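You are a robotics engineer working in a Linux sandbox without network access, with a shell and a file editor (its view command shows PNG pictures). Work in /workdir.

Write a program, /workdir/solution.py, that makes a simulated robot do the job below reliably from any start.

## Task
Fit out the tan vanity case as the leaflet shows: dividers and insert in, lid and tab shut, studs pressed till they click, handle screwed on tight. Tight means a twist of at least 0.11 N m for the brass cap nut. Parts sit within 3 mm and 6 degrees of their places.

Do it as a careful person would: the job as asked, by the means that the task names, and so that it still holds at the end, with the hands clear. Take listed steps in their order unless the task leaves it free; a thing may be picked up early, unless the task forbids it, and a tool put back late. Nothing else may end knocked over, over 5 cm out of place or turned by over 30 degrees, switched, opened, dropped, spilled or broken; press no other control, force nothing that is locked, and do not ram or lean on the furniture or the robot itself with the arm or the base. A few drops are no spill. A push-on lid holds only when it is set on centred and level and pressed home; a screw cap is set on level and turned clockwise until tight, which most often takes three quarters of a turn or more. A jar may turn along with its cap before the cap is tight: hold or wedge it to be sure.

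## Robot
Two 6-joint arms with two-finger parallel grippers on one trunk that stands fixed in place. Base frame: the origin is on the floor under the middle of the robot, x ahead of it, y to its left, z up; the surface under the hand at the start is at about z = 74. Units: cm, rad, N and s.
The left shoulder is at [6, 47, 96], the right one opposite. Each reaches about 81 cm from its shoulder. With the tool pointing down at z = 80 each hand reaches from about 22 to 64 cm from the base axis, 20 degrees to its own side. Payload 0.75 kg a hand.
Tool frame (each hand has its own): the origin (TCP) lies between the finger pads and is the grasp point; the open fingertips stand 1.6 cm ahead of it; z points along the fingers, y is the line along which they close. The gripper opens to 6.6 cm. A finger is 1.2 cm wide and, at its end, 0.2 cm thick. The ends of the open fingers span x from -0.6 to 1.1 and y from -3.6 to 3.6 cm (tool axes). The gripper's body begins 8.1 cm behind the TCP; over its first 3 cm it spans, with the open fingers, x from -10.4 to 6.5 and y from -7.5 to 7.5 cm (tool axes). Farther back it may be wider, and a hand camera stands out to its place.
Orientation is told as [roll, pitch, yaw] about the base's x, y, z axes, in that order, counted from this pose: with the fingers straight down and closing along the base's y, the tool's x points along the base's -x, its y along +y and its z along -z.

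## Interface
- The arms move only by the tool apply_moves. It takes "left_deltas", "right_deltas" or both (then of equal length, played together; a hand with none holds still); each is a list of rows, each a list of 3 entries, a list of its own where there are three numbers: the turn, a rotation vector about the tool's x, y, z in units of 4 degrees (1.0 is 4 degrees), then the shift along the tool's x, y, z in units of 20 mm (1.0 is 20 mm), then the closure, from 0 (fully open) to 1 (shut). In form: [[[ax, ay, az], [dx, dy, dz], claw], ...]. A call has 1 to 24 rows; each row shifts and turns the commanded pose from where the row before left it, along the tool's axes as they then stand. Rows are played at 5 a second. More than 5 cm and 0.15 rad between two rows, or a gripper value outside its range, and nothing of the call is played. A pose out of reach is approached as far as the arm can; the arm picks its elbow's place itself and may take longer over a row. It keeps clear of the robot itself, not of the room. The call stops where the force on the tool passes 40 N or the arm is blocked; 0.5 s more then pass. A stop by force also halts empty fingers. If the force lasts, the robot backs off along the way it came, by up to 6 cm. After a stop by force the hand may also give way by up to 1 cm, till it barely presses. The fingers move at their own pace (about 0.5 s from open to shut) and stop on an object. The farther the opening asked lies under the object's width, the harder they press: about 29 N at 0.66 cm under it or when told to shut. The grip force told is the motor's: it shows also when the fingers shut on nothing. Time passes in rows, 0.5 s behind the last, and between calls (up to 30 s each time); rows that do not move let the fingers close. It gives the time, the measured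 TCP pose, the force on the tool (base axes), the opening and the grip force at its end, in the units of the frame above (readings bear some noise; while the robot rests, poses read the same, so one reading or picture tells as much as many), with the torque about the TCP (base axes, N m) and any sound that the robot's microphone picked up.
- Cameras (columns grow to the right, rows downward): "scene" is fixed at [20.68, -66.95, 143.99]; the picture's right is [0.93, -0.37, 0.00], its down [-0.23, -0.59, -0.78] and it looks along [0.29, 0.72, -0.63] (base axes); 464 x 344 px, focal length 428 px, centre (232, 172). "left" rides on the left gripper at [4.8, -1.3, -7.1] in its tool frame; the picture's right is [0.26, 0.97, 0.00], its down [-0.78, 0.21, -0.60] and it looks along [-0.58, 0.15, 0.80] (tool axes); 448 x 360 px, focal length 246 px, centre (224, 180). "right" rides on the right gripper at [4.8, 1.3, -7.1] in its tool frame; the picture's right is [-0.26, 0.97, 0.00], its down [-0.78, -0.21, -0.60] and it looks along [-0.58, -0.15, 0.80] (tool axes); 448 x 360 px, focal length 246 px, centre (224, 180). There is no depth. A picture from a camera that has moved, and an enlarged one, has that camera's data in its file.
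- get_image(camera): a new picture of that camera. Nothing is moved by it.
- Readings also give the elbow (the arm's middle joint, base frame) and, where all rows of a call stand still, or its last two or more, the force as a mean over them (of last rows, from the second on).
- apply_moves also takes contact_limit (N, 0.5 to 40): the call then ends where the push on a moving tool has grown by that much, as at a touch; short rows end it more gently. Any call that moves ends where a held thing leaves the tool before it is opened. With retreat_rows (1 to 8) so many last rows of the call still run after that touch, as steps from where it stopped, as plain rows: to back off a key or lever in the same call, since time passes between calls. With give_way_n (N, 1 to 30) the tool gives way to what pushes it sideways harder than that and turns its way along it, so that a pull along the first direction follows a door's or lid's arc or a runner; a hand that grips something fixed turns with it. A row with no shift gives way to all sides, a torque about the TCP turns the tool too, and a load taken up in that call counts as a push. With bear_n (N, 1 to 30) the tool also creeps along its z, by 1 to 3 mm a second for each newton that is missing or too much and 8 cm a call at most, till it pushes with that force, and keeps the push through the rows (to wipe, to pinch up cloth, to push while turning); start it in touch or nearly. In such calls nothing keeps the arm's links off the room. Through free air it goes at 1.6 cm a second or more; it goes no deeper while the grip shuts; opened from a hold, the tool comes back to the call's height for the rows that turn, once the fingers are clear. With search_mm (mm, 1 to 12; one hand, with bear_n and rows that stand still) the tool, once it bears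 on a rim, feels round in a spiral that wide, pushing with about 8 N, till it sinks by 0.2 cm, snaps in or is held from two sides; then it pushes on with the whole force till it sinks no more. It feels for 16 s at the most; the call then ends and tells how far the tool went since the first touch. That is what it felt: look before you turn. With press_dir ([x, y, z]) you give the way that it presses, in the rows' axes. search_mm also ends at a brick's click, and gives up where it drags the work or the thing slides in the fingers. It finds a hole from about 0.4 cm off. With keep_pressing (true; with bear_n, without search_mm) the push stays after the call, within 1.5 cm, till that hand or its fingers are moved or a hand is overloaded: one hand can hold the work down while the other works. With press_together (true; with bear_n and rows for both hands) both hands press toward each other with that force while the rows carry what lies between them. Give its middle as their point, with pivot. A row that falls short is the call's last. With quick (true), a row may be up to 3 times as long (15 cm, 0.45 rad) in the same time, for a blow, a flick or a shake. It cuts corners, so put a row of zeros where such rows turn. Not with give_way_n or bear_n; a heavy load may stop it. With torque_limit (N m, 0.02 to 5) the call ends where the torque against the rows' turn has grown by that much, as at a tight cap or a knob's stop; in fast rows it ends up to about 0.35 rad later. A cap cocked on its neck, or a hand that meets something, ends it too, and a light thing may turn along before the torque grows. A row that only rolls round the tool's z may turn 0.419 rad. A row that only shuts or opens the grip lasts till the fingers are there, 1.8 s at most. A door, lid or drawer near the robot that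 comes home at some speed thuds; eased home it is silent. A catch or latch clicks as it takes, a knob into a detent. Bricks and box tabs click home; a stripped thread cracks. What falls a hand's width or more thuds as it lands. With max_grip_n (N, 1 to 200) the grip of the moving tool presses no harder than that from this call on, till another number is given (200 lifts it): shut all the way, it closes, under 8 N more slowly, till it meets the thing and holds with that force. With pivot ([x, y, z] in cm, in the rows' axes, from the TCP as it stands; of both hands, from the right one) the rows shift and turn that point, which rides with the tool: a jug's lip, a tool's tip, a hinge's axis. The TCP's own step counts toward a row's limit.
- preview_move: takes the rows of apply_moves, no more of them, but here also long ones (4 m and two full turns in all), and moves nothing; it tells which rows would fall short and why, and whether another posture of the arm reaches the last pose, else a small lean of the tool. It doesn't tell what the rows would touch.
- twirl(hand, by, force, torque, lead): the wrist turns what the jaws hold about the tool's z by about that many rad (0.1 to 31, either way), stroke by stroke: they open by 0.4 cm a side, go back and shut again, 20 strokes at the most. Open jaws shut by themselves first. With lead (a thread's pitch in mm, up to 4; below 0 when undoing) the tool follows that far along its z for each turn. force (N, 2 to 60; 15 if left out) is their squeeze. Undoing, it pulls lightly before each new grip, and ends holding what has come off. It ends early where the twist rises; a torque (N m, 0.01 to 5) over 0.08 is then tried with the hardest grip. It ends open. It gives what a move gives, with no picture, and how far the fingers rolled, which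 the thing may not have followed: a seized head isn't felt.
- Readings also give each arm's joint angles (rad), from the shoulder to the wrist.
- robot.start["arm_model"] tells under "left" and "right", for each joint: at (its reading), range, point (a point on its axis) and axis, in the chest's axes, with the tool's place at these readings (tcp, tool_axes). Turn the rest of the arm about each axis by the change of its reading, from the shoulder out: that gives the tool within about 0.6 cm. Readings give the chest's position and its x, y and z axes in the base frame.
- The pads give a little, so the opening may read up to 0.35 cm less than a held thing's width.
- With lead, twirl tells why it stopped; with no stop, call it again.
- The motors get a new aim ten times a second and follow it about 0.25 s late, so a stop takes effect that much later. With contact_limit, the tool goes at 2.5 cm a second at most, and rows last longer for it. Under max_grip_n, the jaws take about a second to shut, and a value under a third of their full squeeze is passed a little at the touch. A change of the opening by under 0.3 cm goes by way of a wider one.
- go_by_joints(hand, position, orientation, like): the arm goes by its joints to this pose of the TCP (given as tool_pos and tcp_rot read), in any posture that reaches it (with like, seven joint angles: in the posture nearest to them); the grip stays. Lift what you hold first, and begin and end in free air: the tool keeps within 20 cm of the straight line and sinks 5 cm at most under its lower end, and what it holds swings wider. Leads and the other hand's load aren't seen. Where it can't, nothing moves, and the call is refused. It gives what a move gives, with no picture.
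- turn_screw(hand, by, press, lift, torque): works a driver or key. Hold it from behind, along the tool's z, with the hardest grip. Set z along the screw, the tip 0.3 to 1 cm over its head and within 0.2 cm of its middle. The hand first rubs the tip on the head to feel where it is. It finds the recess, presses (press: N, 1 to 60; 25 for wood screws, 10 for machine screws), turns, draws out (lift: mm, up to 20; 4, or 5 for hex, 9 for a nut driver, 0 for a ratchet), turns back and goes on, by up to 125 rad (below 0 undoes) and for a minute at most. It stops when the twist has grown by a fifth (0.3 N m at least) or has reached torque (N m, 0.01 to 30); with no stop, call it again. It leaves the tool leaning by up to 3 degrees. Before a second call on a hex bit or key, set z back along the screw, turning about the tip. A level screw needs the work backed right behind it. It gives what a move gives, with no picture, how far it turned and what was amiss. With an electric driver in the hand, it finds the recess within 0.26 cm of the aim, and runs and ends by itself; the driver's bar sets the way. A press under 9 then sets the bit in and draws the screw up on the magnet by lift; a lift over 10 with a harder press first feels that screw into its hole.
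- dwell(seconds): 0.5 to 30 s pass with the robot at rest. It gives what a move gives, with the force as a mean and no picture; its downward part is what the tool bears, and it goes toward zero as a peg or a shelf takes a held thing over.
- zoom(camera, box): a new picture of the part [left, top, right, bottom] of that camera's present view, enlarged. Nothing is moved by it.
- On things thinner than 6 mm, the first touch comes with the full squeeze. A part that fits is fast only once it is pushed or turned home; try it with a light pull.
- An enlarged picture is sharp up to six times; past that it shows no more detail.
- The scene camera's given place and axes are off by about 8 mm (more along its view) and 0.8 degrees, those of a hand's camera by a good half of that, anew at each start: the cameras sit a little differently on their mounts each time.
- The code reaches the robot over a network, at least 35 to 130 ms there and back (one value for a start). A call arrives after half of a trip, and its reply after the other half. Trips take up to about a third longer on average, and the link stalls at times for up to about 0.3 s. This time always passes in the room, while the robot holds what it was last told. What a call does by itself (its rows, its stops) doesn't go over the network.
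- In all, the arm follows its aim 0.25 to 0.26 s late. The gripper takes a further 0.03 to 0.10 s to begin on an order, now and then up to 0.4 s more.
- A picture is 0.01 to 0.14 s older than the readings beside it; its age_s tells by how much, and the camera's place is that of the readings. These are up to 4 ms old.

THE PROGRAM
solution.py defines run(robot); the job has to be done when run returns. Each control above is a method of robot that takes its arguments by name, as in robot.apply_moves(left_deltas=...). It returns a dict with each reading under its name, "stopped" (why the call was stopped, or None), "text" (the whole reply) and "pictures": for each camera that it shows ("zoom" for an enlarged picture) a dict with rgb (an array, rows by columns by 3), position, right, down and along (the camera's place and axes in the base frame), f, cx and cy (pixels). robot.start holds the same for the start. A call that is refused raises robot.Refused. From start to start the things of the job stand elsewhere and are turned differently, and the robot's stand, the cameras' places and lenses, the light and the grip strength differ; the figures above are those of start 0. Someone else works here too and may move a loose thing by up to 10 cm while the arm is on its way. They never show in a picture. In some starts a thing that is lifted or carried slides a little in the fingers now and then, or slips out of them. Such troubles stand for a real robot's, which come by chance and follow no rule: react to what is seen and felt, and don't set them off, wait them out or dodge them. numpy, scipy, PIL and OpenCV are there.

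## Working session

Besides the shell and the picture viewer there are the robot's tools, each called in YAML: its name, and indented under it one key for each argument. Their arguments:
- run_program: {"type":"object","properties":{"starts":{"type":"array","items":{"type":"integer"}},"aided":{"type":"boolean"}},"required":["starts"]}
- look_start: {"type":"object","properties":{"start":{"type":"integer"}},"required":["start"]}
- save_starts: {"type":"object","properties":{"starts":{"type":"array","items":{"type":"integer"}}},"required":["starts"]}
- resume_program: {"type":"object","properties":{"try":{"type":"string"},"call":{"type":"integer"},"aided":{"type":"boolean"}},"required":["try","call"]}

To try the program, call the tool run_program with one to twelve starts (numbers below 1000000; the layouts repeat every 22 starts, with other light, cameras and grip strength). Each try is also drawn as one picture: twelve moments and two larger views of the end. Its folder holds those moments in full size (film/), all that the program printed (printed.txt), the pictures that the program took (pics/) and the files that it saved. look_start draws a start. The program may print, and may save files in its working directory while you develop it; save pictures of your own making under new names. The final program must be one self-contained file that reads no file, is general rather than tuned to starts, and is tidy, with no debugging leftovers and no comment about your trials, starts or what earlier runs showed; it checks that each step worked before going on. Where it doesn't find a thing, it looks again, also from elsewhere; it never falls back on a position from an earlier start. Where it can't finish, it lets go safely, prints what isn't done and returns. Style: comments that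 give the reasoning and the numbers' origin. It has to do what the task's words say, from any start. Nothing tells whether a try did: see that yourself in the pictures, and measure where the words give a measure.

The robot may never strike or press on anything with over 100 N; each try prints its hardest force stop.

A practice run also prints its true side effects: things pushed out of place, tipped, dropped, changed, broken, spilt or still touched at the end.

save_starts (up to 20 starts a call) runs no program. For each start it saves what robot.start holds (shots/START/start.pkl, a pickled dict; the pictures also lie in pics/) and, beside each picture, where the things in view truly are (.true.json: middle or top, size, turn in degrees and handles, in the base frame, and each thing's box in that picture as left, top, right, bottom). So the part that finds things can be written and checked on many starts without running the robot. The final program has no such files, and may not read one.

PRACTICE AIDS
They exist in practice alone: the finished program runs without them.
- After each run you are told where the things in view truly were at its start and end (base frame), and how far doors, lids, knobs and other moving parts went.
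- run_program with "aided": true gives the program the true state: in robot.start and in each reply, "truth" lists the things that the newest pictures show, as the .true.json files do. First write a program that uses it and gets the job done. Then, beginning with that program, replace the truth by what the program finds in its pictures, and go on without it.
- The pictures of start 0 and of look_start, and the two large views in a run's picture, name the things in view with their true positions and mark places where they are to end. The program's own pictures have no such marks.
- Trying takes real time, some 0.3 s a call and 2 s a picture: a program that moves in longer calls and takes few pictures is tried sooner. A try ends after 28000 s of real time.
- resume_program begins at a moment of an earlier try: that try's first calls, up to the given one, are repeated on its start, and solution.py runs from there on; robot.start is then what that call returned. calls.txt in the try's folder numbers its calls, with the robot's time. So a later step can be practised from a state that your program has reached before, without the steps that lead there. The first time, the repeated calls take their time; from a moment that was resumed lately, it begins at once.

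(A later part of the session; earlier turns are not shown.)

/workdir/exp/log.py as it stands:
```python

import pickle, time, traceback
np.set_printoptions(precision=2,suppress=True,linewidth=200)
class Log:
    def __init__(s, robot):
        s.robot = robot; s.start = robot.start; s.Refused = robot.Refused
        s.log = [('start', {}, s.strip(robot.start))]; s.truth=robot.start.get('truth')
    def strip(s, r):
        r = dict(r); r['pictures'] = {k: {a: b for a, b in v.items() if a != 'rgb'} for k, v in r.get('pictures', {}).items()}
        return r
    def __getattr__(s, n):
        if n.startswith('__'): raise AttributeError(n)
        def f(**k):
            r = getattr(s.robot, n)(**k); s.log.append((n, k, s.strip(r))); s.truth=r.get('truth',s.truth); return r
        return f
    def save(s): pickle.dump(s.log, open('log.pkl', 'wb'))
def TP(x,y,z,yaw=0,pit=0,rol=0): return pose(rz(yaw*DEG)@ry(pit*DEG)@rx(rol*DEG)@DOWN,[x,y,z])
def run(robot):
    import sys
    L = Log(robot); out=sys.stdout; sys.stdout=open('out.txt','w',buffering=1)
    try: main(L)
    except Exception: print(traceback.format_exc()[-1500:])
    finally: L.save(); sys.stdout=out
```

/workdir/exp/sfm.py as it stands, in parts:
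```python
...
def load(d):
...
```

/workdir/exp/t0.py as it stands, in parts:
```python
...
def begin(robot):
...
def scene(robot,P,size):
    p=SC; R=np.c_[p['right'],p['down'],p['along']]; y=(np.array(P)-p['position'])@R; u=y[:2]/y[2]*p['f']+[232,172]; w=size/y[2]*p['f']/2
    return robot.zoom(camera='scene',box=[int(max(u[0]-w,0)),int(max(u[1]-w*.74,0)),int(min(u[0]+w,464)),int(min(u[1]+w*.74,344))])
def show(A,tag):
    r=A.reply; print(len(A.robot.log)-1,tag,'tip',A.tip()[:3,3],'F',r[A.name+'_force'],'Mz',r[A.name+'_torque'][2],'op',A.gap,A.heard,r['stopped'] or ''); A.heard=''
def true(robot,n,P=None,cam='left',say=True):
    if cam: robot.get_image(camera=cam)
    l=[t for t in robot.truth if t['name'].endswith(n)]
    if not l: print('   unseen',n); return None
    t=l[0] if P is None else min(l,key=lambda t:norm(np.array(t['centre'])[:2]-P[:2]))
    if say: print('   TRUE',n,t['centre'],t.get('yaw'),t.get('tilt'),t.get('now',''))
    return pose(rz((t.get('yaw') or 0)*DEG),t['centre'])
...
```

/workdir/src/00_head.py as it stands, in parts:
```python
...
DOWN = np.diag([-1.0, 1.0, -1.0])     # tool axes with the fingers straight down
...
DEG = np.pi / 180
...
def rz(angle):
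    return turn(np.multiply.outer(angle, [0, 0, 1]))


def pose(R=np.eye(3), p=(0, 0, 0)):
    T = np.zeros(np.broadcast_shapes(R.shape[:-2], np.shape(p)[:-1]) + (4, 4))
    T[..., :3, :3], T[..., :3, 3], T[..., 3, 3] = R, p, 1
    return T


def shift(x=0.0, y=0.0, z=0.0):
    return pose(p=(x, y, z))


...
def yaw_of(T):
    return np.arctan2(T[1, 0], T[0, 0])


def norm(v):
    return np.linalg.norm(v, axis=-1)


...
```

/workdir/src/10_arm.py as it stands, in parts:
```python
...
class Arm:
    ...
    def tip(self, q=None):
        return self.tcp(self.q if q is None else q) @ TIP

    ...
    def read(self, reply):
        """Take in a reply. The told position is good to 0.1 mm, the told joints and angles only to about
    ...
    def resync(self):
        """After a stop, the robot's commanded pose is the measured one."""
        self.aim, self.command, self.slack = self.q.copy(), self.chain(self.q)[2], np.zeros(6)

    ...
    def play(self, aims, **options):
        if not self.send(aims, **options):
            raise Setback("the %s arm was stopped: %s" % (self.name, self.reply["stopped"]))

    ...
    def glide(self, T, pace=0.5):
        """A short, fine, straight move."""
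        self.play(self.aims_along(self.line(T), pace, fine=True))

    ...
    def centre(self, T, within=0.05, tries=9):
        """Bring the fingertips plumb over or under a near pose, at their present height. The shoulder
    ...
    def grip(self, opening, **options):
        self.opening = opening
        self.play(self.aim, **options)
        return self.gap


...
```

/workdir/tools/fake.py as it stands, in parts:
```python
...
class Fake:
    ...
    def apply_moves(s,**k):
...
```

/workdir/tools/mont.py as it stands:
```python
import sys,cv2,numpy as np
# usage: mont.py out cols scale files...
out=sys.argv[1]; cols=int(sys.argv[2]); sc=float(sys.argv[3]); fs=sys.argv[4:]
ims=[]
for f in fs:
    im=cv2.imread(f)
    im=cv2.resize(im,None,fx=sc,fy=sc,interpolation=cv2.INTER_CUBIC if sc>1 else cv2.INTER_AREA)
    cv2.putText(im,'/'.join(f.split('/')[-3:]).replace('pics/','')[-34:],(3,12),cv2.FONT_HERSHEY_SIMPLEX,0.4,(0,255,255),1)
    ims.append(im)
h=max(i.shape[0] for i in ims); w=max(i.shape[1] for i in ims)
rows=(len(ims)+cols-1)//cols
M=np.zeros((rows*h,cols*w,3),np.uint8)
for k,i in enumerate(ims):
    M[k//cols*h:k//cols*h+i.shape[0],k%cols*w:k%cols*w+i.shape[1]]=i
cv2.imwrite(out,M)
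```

```bash
cd /workdir; tail -5 runs/023_start5/calls.txt; cat > exp/t8.py <<'E'
def main(robot):
    L,R=begin(robot); H=np.array([34.6,20,86])
    def spin(a,step,rest=0,**k):
        n=int(np.ceil(abs(a)/step)); u=round(a/n/(4*DEG),2); a=u*n*4*DEG
        for part in np.array_split(np.arange(n),-(-n//24)):
            aims=L.aim+np.outer(np.arange(1,len(part)+1),[0,0,0,0,0,a/n]); rows=[[[0,0,L.sense*u],[0,0,0],1-L.opening/6.6]]*len(part)
            L.command=L.command@pose(rz(L.sense*a/n*len(part))); L.aim=aims[-1]
            L.read(robot.apply_moves(left_deltas=rows,**k)); L.heard+=str(L.reply.get('heard',''))
            if L.reply['stopped']: print(L.reply['text']); L.resync(); return False
        return True
    L.grip(2.5); spin(2.8-L.q[5],0.41); N=true(robot,'nut',H); T=L.tip(); T=pose(rz(yaw_of(T@pose(DOWN)))@DOWN,[*N[:2,3],N[2,3]+0.1])@shift(0.3)
    L.glide(T); L.centre(T); L.grip(0); show(L,'grip')
    for i in range(6):
        L.play([L.aim+[0,0.01,0,0,0,0]]*1+[L.aim+[0,0.01,0,0,0,0]]*2); show(L,'press')
        if L.reply['left_force'][2]>11: break
    for i in range(30):
        spin(-0.07,0.08); show(L,'tight'); true(robot,'nut',H,cam='scene'); true(robot,'vanity case',cam=None)
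    scene(robot,H,20)
E
cat src/00_head.py src/10_arm.py exp/log.py exp/t0.py exp/t8.py > solution.py
```

```text
416 502.8 s get_image
417 503.7 s apply_moves
418 504.9 s apply_moves
419 505.1 s get_image
420 505.2 s zoom
```

resume_program:
  try: "023_start5"
  call: 418
  aided: true

```text
start 5: the program ran to its end; ended at 548 s after 76 calls; force stops 0; side effects: vc nut0 is still touched; picture: runs/024_start5/film.png
truly, at the start (base frame, cm): tan vanity case middle [44.9, 18.1, 77.9], turned 84.0 degrees; long divider middle [47.1, 39.4, 76.8], turned 2.0 degrees; short divider middle [47.3, 35.0, 76.8], turned 2.0 degrees; cream jewellery insert middle [30.6, 9.2, 75.3], turned -100.0 degrees; leather handle middle [30.7, 29.3, 75.5], turned -60.0 degrees; brass handle collar middle [58.9, 6.9, 74.3], turned -120.0 degrees; brass handle collar middle [36.9, -14.5, 75.3], turned -136.0 degrees; brass cap nut middle [45.6, -12.4, 76.0], turned -23.0 degrees; brass cap nut middle [59.3, -21.5, 75.0], turned -102.0 degrees; brass corner stud middle [63.3, -13.0, 74.8], turned 66.0 degrees; brass corner stud middle [39.9, -0.3, 74.8], turned 6.0 degrees; brass corner stud middle [26.4, -3.8, 74.8], turned -98.0 degrees; brass corner stud middle [42.5, 5.5, 74.8], turned 170.0 degrees; closing tab middle [35.7, 19.1, 94.7], turned to 85.0 degrees (shut 0.0, open 100.0); vanity case lid middle [37.4, 19.0, 87.1], turned to 102.0 degrees (shut 0.0, open 102.0); divider stand middle [47.2, 37.2, 75.0], turned -88.0 degrees
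truly, at the end (base frame, cm): tan vanity case middle [40.4, 23.4, 77.9], turned 30.0 degrees; cream jewellery insert middle [27.7, 9.5, 75.3], turned -86.0 degrees; leather handle middle [34.1, 14.3, 85.4], turned -101.0 degrees; brass handle collar middle [46.8, 26.5, 84.5], turned -103.0 degrees; brass handle collar middle [35.3, 20.4, 83.6], turned -130.0 degrees; brass cap nut middle [35.3, 20.3, 85.3], turned 99.0 degrees; brass cap nut middle [59.3, -21.5, 75.0], turned -102.0 degrees; brass corner stud middle [63.3, -13.0, 74.8], turned 66.0 degrees; brass corner stud middle [39.9, -0.3, 74.8], turned 6.0 degrees; brass corner stud middle [26.4, -3.8, 74.8], turned -98.0 degrees; brass corner stud middle [36.0, 16.0, 83.5], turned 158.0 degrees; vanity case lid middle [40.4, 23.4, 82.5], turned to -0.0 degrees (shut 0.0, open 102.0); closing tab middle [43.3, 18.4, 80.8], turned to 0.0 degrees (shut 0.0, open 100.0); brown oil bottle middle [30.8, 48.3, 77.3], turned -90.0 degrees; roller base middle [41.2, -48.0, 78.0], turned -90.0 degrees; roller cheek middle [43.5, -35.5, 76.3], turned -90.0 degrees
truly, parts that move: closing tab turns from 0 (shut) to 100 (open) degrees: 85 at the start, 0 to 85 on the way, 0 at the end; vanity case lid turns from 0 (shut) to 102 (open) degrees: 102 at the start, -0 to 102 on the way, -0 at the end
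```

```bash
cd /workdir; tools/out | paste -s -d' ' | sed 's/ TRUE//g; s/\([0-9]* \(tight\|press\|grip\)\)/\n\1/g'
```

```text
 nut [34.6, 20.0, 85.3] 102.0 0  
11 grip tip [34.8 19.75 85.05] F [5.3, -4.7, 0.4] Mz -0.01 op 1.65  
12 press tip [34.8 19.75 85.04] F [-2.2, 0.8, -0.3] Mz 0.01 op 1.65  
13 press tip [34.8 19.75 85.04] F [-2.1, 1.7, 0.2] Mz -0.05 op 1.65  
14 press tip [34.8 19.75 85.05] F [-3.3, 2.5, 4.4] Mz 0.05 op 1.65  
15 press tip [34.82 19.74 85.03] F [-4.3, 4.4, 13.8] Mz -0.02 op 1.65  
16 tight tip [34.81 19.72 85.02] F [-3.5, 3.0, 11.8] Mz 0.22 op 1.65   nut [34.5, 20.0, 85.3] 102.0 0   vanity case [39.7, 23.0, 77.9] 30.0 0  
18 tight tip [34.81 19.68 85.03] F [-3.4, 0.0, 10.3] Mz 0.23 op 1.68   nut [34.5, 20.0, 85.3] 101.0 0   vanity case [39.7, 23.0, 77.9] 30.0 0  
20 tight tip [34.8 19.62 85.03] F [-2.1, 0.9, 10.2] Mz 0.19 op 1.68   nut [34.5, 20.0, 85.3] 101.0 0   vanity case [39.7, 23.0, 77.9] 30.0 0  
22 tight tip [34.78 19.54 85.02] F [-0.6, -0.3, 10.2] Mz 0.19 op 1.68   nut [34.5, 20.0, 85.3] 101.0 0   vanity case [39.7, 23.0, 77.9] 30.0 0  
24 tight tip [34.74 19.47 85.01] F [0.8, -0.7, 11.8] Mz 0.1 op 1.68   nut [34.5, 20.0, 85.3] 100.0 0   vanity case [39.7, 23.0, 77.9] 30.0 0  
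26 tight tip [34.67 19.4 85. ] F [-1.5, 1.1, 10.0] Mz 0.15 op 1.65   nut [34.5, 20.0, 85.3] 100.0 0   vanity case [39.7, 23.0, 77.9] 30.0 0  
28 tight tip [34.62 19.35 85. ] F [-0.6, -1.6, 10.2] Mz 0.16 op 1.62   nut [34.5, 20.0, 85.3] 100.0 0   vanity case [39.7, 23.0, 77.9] 30.0 0  
30 tight tip [34.56 19.3 85. ] F [1.5, -2.5, 11.1] Mz 0.11 op 1.62   nut [34.5, 20.0, 85.3] 100.0 0   vanity case [39.7, 23.0, 77.9] 30.0 0  
32 tight tip [34.49 19.27 84.99] F [-2.0, -2.2, 9.4] Mz 0.15 op 1.58   nut [34.5, 20.0, 85.3] 100.0 0   vanity case [39.7, 23.0, 77.9] 30.0 0  
34 tight tip [34.45 19.21 84.98] F [-0.7, -2.0, 12.5] Mz 0.09 op 1.58   nut [34.5, 20.0, 85.3] 100.0 0   vanity case [39.7, 23.0, 77.9] 30.0 0  
36 tight tip [34.33 19.16 84.98] F [-1.9, -1.2, 13.0] Mz -0.01 op 1.55   nut [34.5, 20.0, 85.3] 100.0 0   vanity case [39.7, 23.0, 77.9] 30.0 0  
38 tight tip [34.29 19.15 84.98] F [-1.6, -2.2, 12.2] Mz 0.33 op 1.52   nut [34.5, 20.0, 85.3] 99.0 0   vanity case [39.7, 23.0, 77.9] 30.0 0  
40 tight tip [34.18 19.12 84.98] F [-1.6, -1.8, 14.9] Mz 0.11 op 1.45   nut [34.5, 20.0, 85.3] 99.0 0   vanity case [39.7, 23.0, 77.9] 30.0 0  
42 tight tip [34.1 19.12 84.96] F [-4.1, -0.4, 12.3] Mz 0.15 op 1.42   nut [34.5, 20.0, 85.3] 99.0 0   vanity case [39.7, 23.0, 77.9] 30.0 0  
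44 tight tip [34.01 19.1 84.96] F [-2.9, -1.5, 12.3] Mz 0.18 op 1.39   nut [34.5, 20.0, 85.3] 99.0 0   vanity case [39.7, 23.0, 77.9] 30.0 0  
46 tight tip [33.88 19.09 84.95] F [-4.1, -0.3, 13.0] Mz 0.12 op 1.29   nut [34.6, 20.0, 85.3] 99.0 0   vanity case [39.7, 23.0, 77.9] 30.0 0  
48 tight tip [33.76 19.03 84.96] F [-3.8, -3.3, 12.8] Mz 0.07 op 1.09   nut [34.6, 20.0, 85.3] 99.0 0   vanity case [39.8, 23.0, 77.9] 30.0 0  time: 535.9 left_tool_pos: [33.92, 19.68, 86.36] left_tcp_rot: [0.036, 0.06, 0.913] left_force: [-0.1, 0.7, 3.2] left_torque: [-0.06, -0.09, -0.01] left_opening: 0.0 left_finger_force: 24.0 left_joint angles: [0.744, 0.304, 0.0, 1.852, 0.073, 1.019, 1.614] left_elbow: [16.8, 37.09, 122.81] right_tool_pos: [35.98, -44.75, 105.02] right_tcp_rot: [-0.047, 0.033, 0.248] right_force: [-1.2, 0.4, -0.2] right_torque: [-0.01, -0.11, -0.02] right_opening: 3.04 right_finger_force: 0.0 right_joint angles: [0.11, -0.175, 0.0, 1.799, -0.052, 1.545, -0.14] right_elbow: [6.6, -46.88, 126.6] left joints allow a turn about the tool's z of: [4.538, -1.396] chest position: [-0.02, -0.01, 95.99] chest axes: [[1.0, 0.0, 0.0001], [0.0, 1.0, 0.0], [-0.0001, 0.0, 1.0]] stopped in row 1 (left hand): the held thing left the tool; the commanded pose is now the measured one 
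50 tight tip [33.83 19.19 84.68] F [-0.1, 0.7, 3.2] Mz -0.01 op 0.0 stopped in row 1 (left hand): the held thing left the tool; the commanded pose is now the measured one  nut [35.1, 20.4, 85.3] 99.0 0   vanity case [40.3, 23.4, 77.9] 30.0 0  
52 tight tip [33.79 19.24 84.69] F [-0.3, -0.1, -0.4] Mz -0.02 op 0.0   nut [35.1, 20.4, 85.3] 99.0 0   vanity case [40.3, 23.4, 77.9] 30.0 0  
54 tight tip [33.74 19.27 84.69] F [-0.6, 1.5, -0.4] Mz 0.03 op 0.0   nut [35.1, 20.4, 85.3] 99.0 0   vanity case [40.3, 23.4, 77.9] 30.0 0  
56 tight tip [33.73 19.28 84.7 ] F [-2.0, 0.7, -0.3] Mz 0.03 op 0.0   nut [35.1, 20.4, 85.3] 99.0 0   vanity case [40.3, 23.4, 77.9] 30.0 0  
58 tight tip [33.7 19.29 84.73] F [-2.8, 2.6, 0.6] Mz 0.04 op 0.0   nut [35.1, 20.4, 85.3] 99.0 0   vanity case [40.3, 23.4, 77.9] 30.0 0  
60 tight tip [33.7 19.27 84.73] F [0.6, -0.8, 0.2] Mz 0.07 op 0.0   nut [35.1, 20.4, 85.3] 99.0 0   vanity case [40.3, 23.4, 77.9] 30.0 0  
62 tight tip [33.65 19.3 84.72] F [-0.6, 0.5, 0.7] Mz 0.02 op 0.0   nut [35.1, 20.4, 85.3] 99.0 0   vanity case [40.3, 23.4, 77.9] 30.0 0  
64 tight tip [33.59 19.33 84.72] F [-3.1, 2.0, -1.1] Mz -0.01 op 0.0   nut [35.1, 20.4, 85.3] 99.0 0   vanity case [40.3, 23.4, 77.9] 30.0 0  
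66 tight tip [33.57 19.33 84.72] F [-0.2, -0.8, 1.7] Mz 0.05 op 0.0   nut [35.1, 20.4, 85.3] 99.0 0   vanity case [40.3, 23.4, 77.9] 30.0 0  
68 tight tip [33.56 19.38 84.71] F [0.5, -2.3, 1.0] Mz 0.06 op 0.0   nut [35.1, 20.4, 85.3] 99.0 0   vanity case [40.3, 23.4, 77.9] 30.0 0  
70 tight tip [33.54 19.41 84.71] F [0.6, -1.9, 1.1] Mz 0.07 op 0.0   nut [35.2, 20.4, 85.3] 99.0 0   vanity case [40.4, 23.4, 77.9] 30.0 0  
72 tight tip [33.53 19.44 84.71] F [-0.8, -0.7, 1.0] Mz 0.03 op 0.0   nut [35.2, 20.3, 85.3] 99.0 0   vanity case [40.4, 23.4, 77.9] 30.0 0  
74 tight tip [33.51 19.46 84.7 ] F [-1.2, 0.8, 0.9] Mz 0.03 op 0.0   nut [35.3, 20.3, 85.3] 99.0 0   vanity case [40.4, 23.4, 77.9] 30.0 0 
```

```bash
cd /workdir; cat > tools/plan.py <<'E'
# top view of the saved layouts
import json,sys,cv2,numpy as np
def things(s):
    th={}
    for c in('scene','left','right'):
        for t in json.load(open(f'shots/{s}/pics/000_{c}.true.json'))['things']: th[(t['name'],tuple(t['centre']))]=t
    return list(th.values())
if __name__=='__main__':
  ims=[]
  for s in range(12):
    k=4.2; im=np.full((int(62*k),int(112*k),3),255,np.uint8)
    P=lambda p:(int((60-p[1])*k),int((78-p[0])*k))
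    for r in(35,52,59,72): cv2.circle(im,P((6,47)),int(r*k),(200,200,255),1)
    for r in(59,72): cv2.circle(im,P((6,-47)),int(r*k),(200,255,200),1)
    for t in things(s):
        n=t['name']; c=np.array(t['centre'][:2]); a=np.radians(t.get('yaw') or 0); R=np.array([[np.cos(a),-np.sin(a)],[np.sin(a),np.cos(a)]])
        def box(w,h,col,y=0): cv2.polylines(im,[np.array([P(c+R@[i*w/2,y+j*h/2]) for i,j in((1,1),(1,-1),(-1,-1),(-1,1))])],True,col,1,cv2.LINE_AA)
        if n.endswith('case'): box(18,11,(0,80,200)); box(18,3,(0,0,0),7); print(s,c,t['yaw'],np.linalg.norm(c-[6,47]).round(),np.linalg.norm(c-[6,-47]).round())
        elif 'long' in n: box(16.8,.4,(100,0,150))
        elif 'short' in n: box(9.8,.4,(100,0,150))
        elif 'insert' in n: box(16.7,9.7,(0,160,160))
        elif n.endswith('handle'): box(14.6,2,(200,0,200))
        elif 'brass' in n: cv2.circle(im,P(c),{'collar':6,'nut':4,'stud':3}[n.split()[-1]],(0,170,220),-1)
    cv2.putText(im,str(s),(5,20),0,.6,(0,0,0)); im[0]=0; im[:,0]=0; ims.append(im)
  cv2.imwrite('tmp/plan.png',np.vstack([np.hstack(ims[i:i+3]) for i in range(0,12,3)]))
E
python tools/plan.py
```

```text
0 [52.2  9.4] 72.0 60.0 73.0
1 [45.5 17. ] 0.0 50.0 75.0
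2 [53.7 24.3] 171.0 53.0 86.0
3 [54.   5.3] 95.0 64.0 71.0
4 [42.4  1.6] 77.0 58.0 61.0
5 [44.9 18.1] 84.0 48.0 76.0
6 [52.3 15.9] 134.0 56.0 78.0
7 [61.5 14.4] 98.0 64.0 83.0
8 [41.7  7.8] -81.0 53.0 65.0
9 [51.2 23. ] 13.0 51.0 83.0
10 [54.3 18. ] 8.0 56.0 81.0
11 [43.6 23.5] -94.0 44.0 80.0
```

View /workdir/tmp/plan.png

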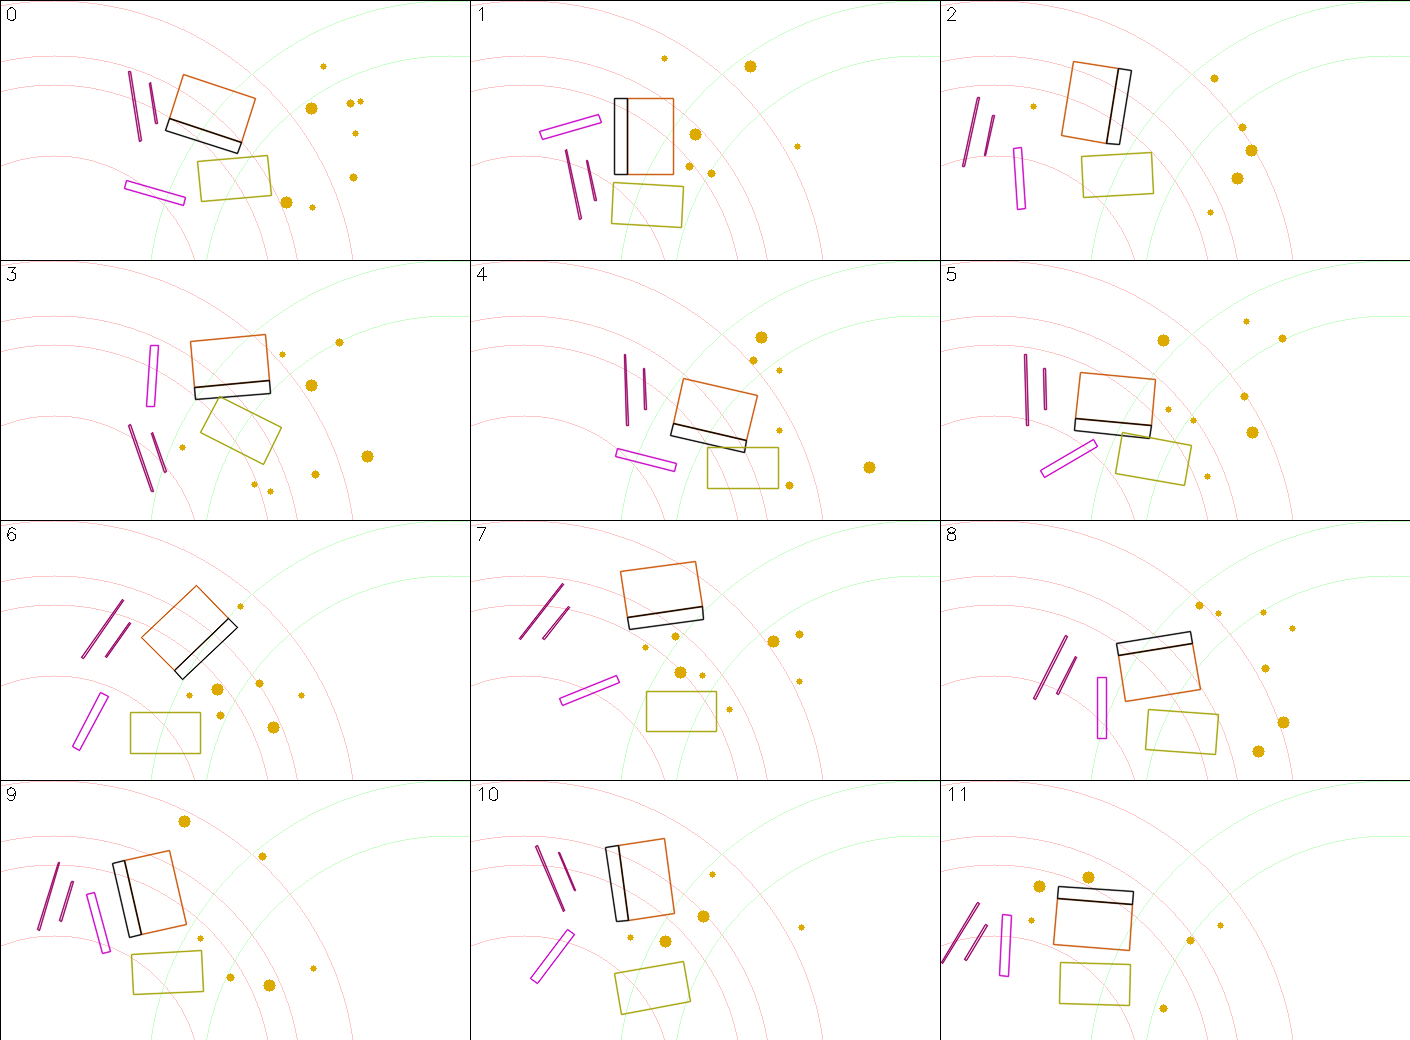

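```bash
cd /workdir; for d in 005 007 009; do ls runs/${d}_start5/pics/*.png | xargs -n1 basename | tr '\n' ' '; echo; done; python tools/mont.py tmp/m.png 4 0.9 $(ls runs/005_start5/pics/*.png | sed -n '4,19p')
```

```text
000_left.png 000_right.png 000_scene.png 004_left.png 007_left.png 009_left.png 011_left.png 015_right.png 016_zoom.png 017_zoom.png 019_right.png 020_zoom.png 021_zoom.png 024_right.png 025_zoom.png 026_zoom.png 028_right.png 029_zoom.png 030_zoom.png 034_right.png 035_zoom.png 036_zoom.png 044_left.png 045_zoom.png 048_left.png 049_zoom.png 054_left.png 055_zoom.png 060_left.png 063_left.png 068_left.png 073_left.png 076_left.png 081_left.png 086_left.png 091_left.png 092_zoom.png 094_left.png 095_zoom.png 100_left.png 101_zoom.png 107_right.png 108_zoom.png 111_right.png 112_zoom.png 117_right.png 118_zoom.png 123_right.png 124_zoom.png 126_right.png 127_zoom.png 132_right.png 133_zoom.png 
131_left.png 133_left.png 134_zoom.png 135_zoom.png 140_right.png 141_zoom.png 142_zoom.png 
142_left.png 144_zoom.png 155_left.png 166_zoom.png 178_left.png 180_zoom.png 190_left.png 196_zoom.png 208_left.png 210_zoom.png 221_left.png 231_zoom.png 244_right.png 246_zoom.png 267_right.png 269_zoom.png 291_left.png 293_zoom.png 303_left.png 309_zoom.png 319_left.png 321_zoom.png 332_left.png 337_left.png 349_left.png 351_zoom.png 362_left.png 368_left.png 369_zoom.png 
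```

View /workdir/tmp/m.png

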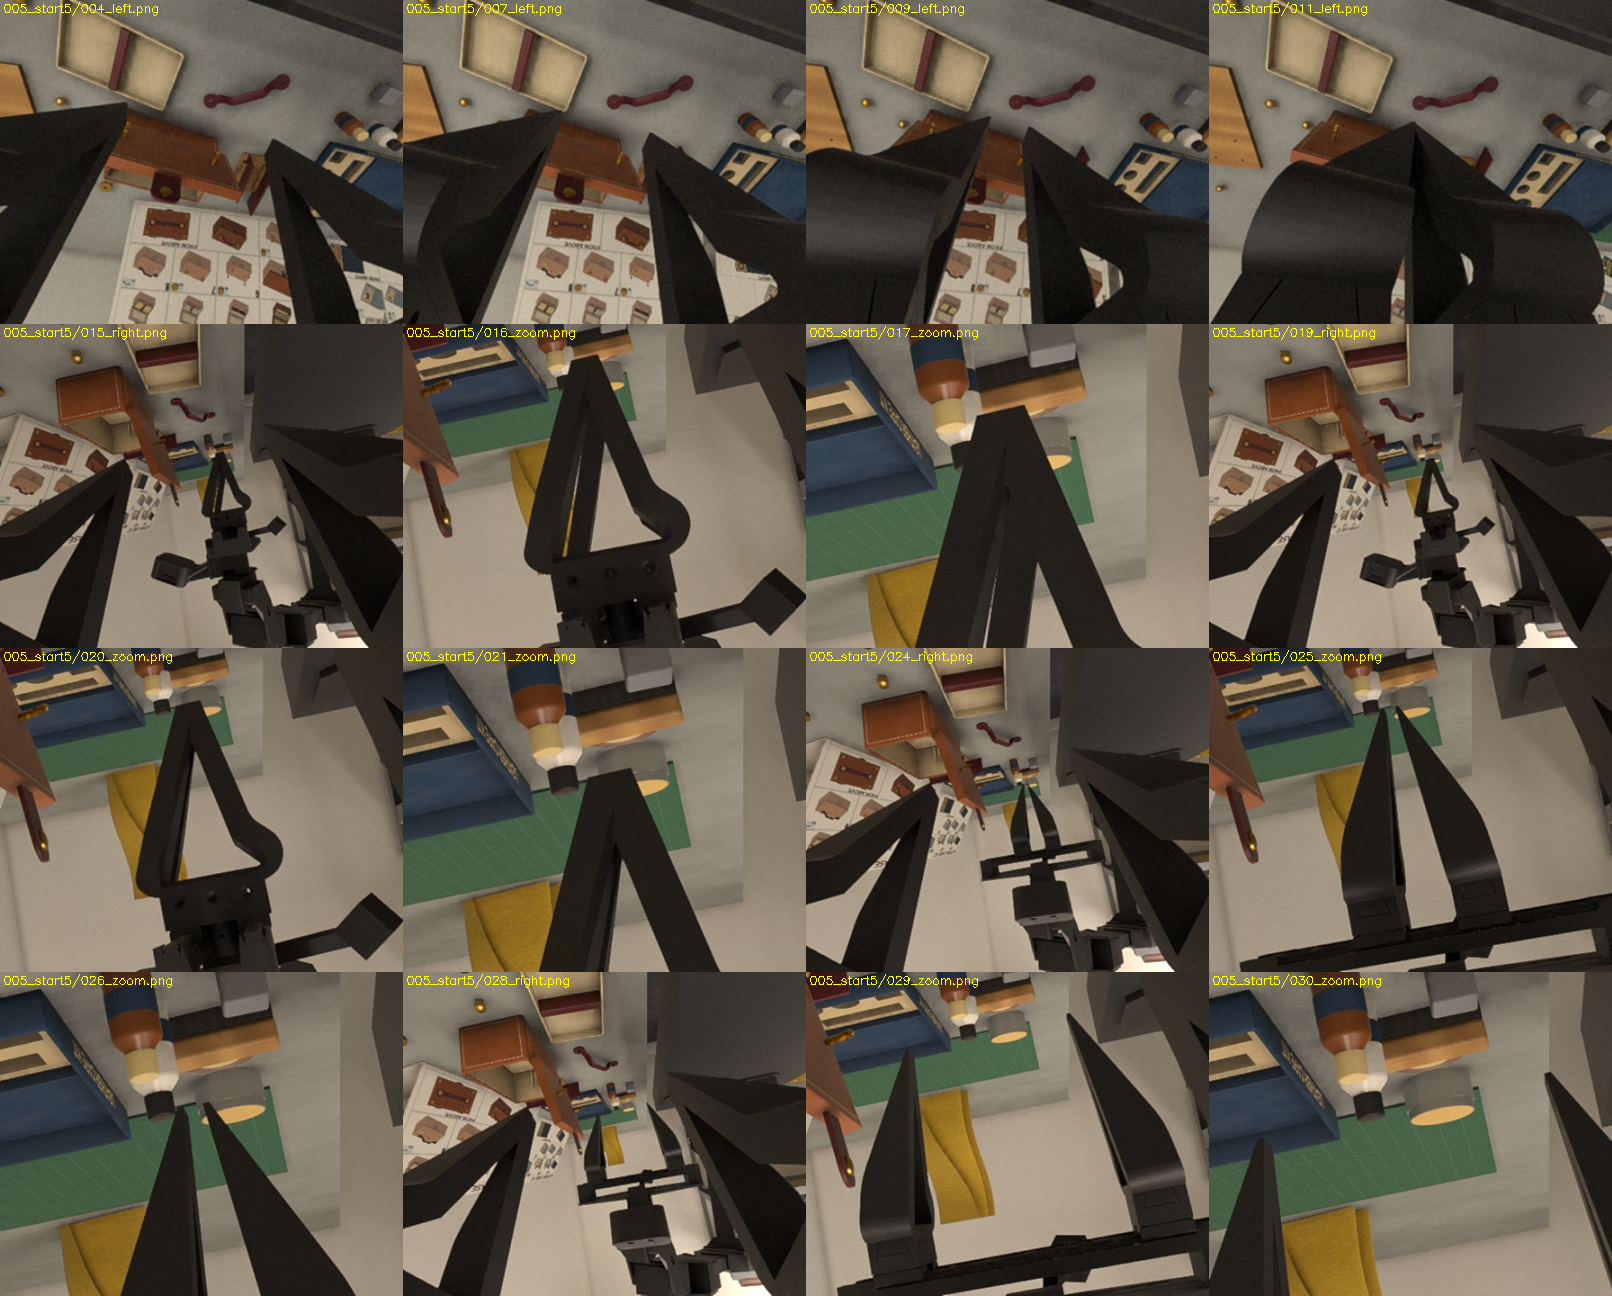

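```bash
cd /workdir; python tools/mont.py tmp/m.png 4 0.9 $(ls runs/009_start5/pics/{142,144,155,178,180,190,208,210,221,291,293,319,321,349,351,368}*.png)
```

```text
(no output)
```

View /workdir/tmp/m.png

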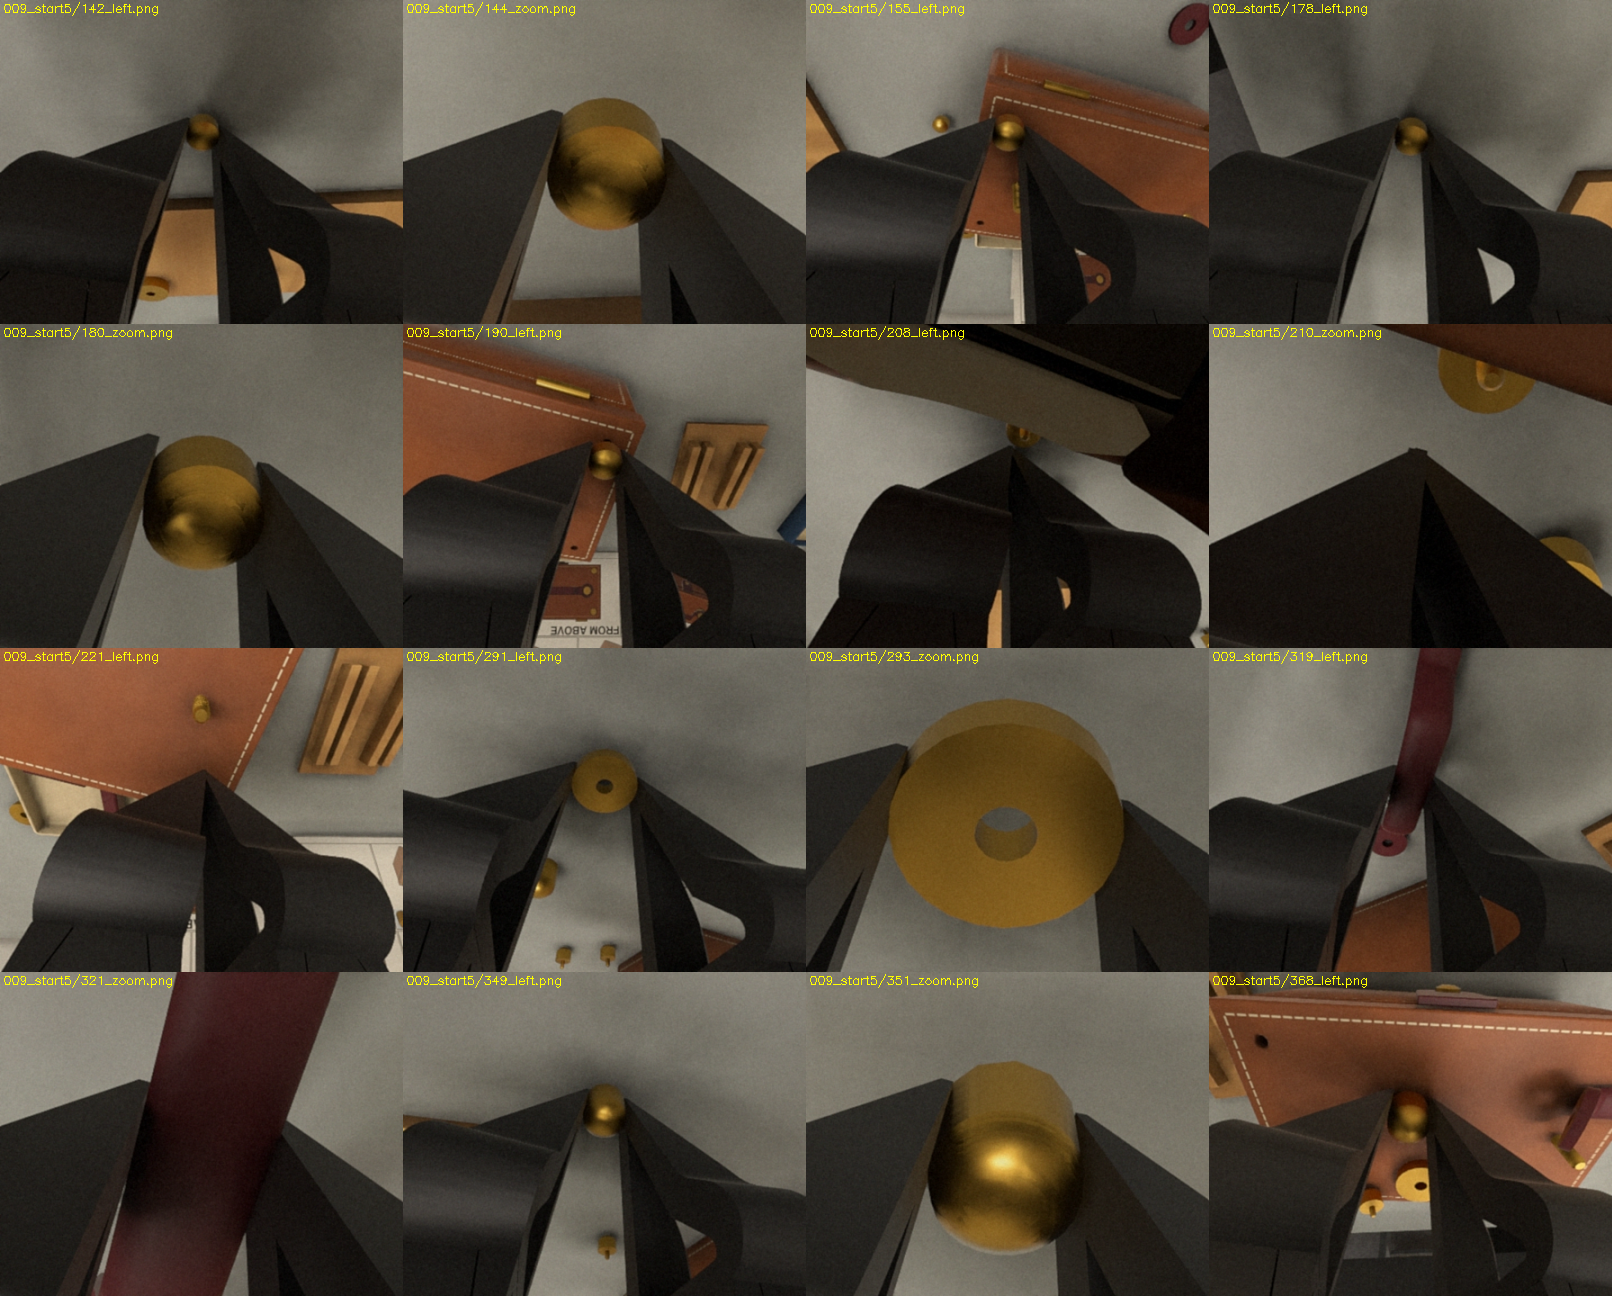

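```bash
cd /workdir; ls runs/015_start5/pics/*.png runs/016_start5/pics/*.png| xargs -n1 basename | tr '\n' ' '; python tools/mont.py tmp/m2.png 4 0.9 $(ls runs/005_start5/pics/{044,045,048,054,055,060,068,076,086,091,092,100}*.png) $(ls runs/015_start5/pics/*left.png | tail -4)
```

```text
000_left.png 000_right.png 000_scene.png 006_left.png 008_left.png 011_left.png 012_zoom.png 016_left.png 018_left.png 022_left.png 031_left.png 035_left.png 045_left.png 058_left.png 059_zoom.png 061_left.png 063_left.png 066_left.png 067_left.png 069_right.png 082_left.png 085_left.png 095_left.png 097_left.png 
```

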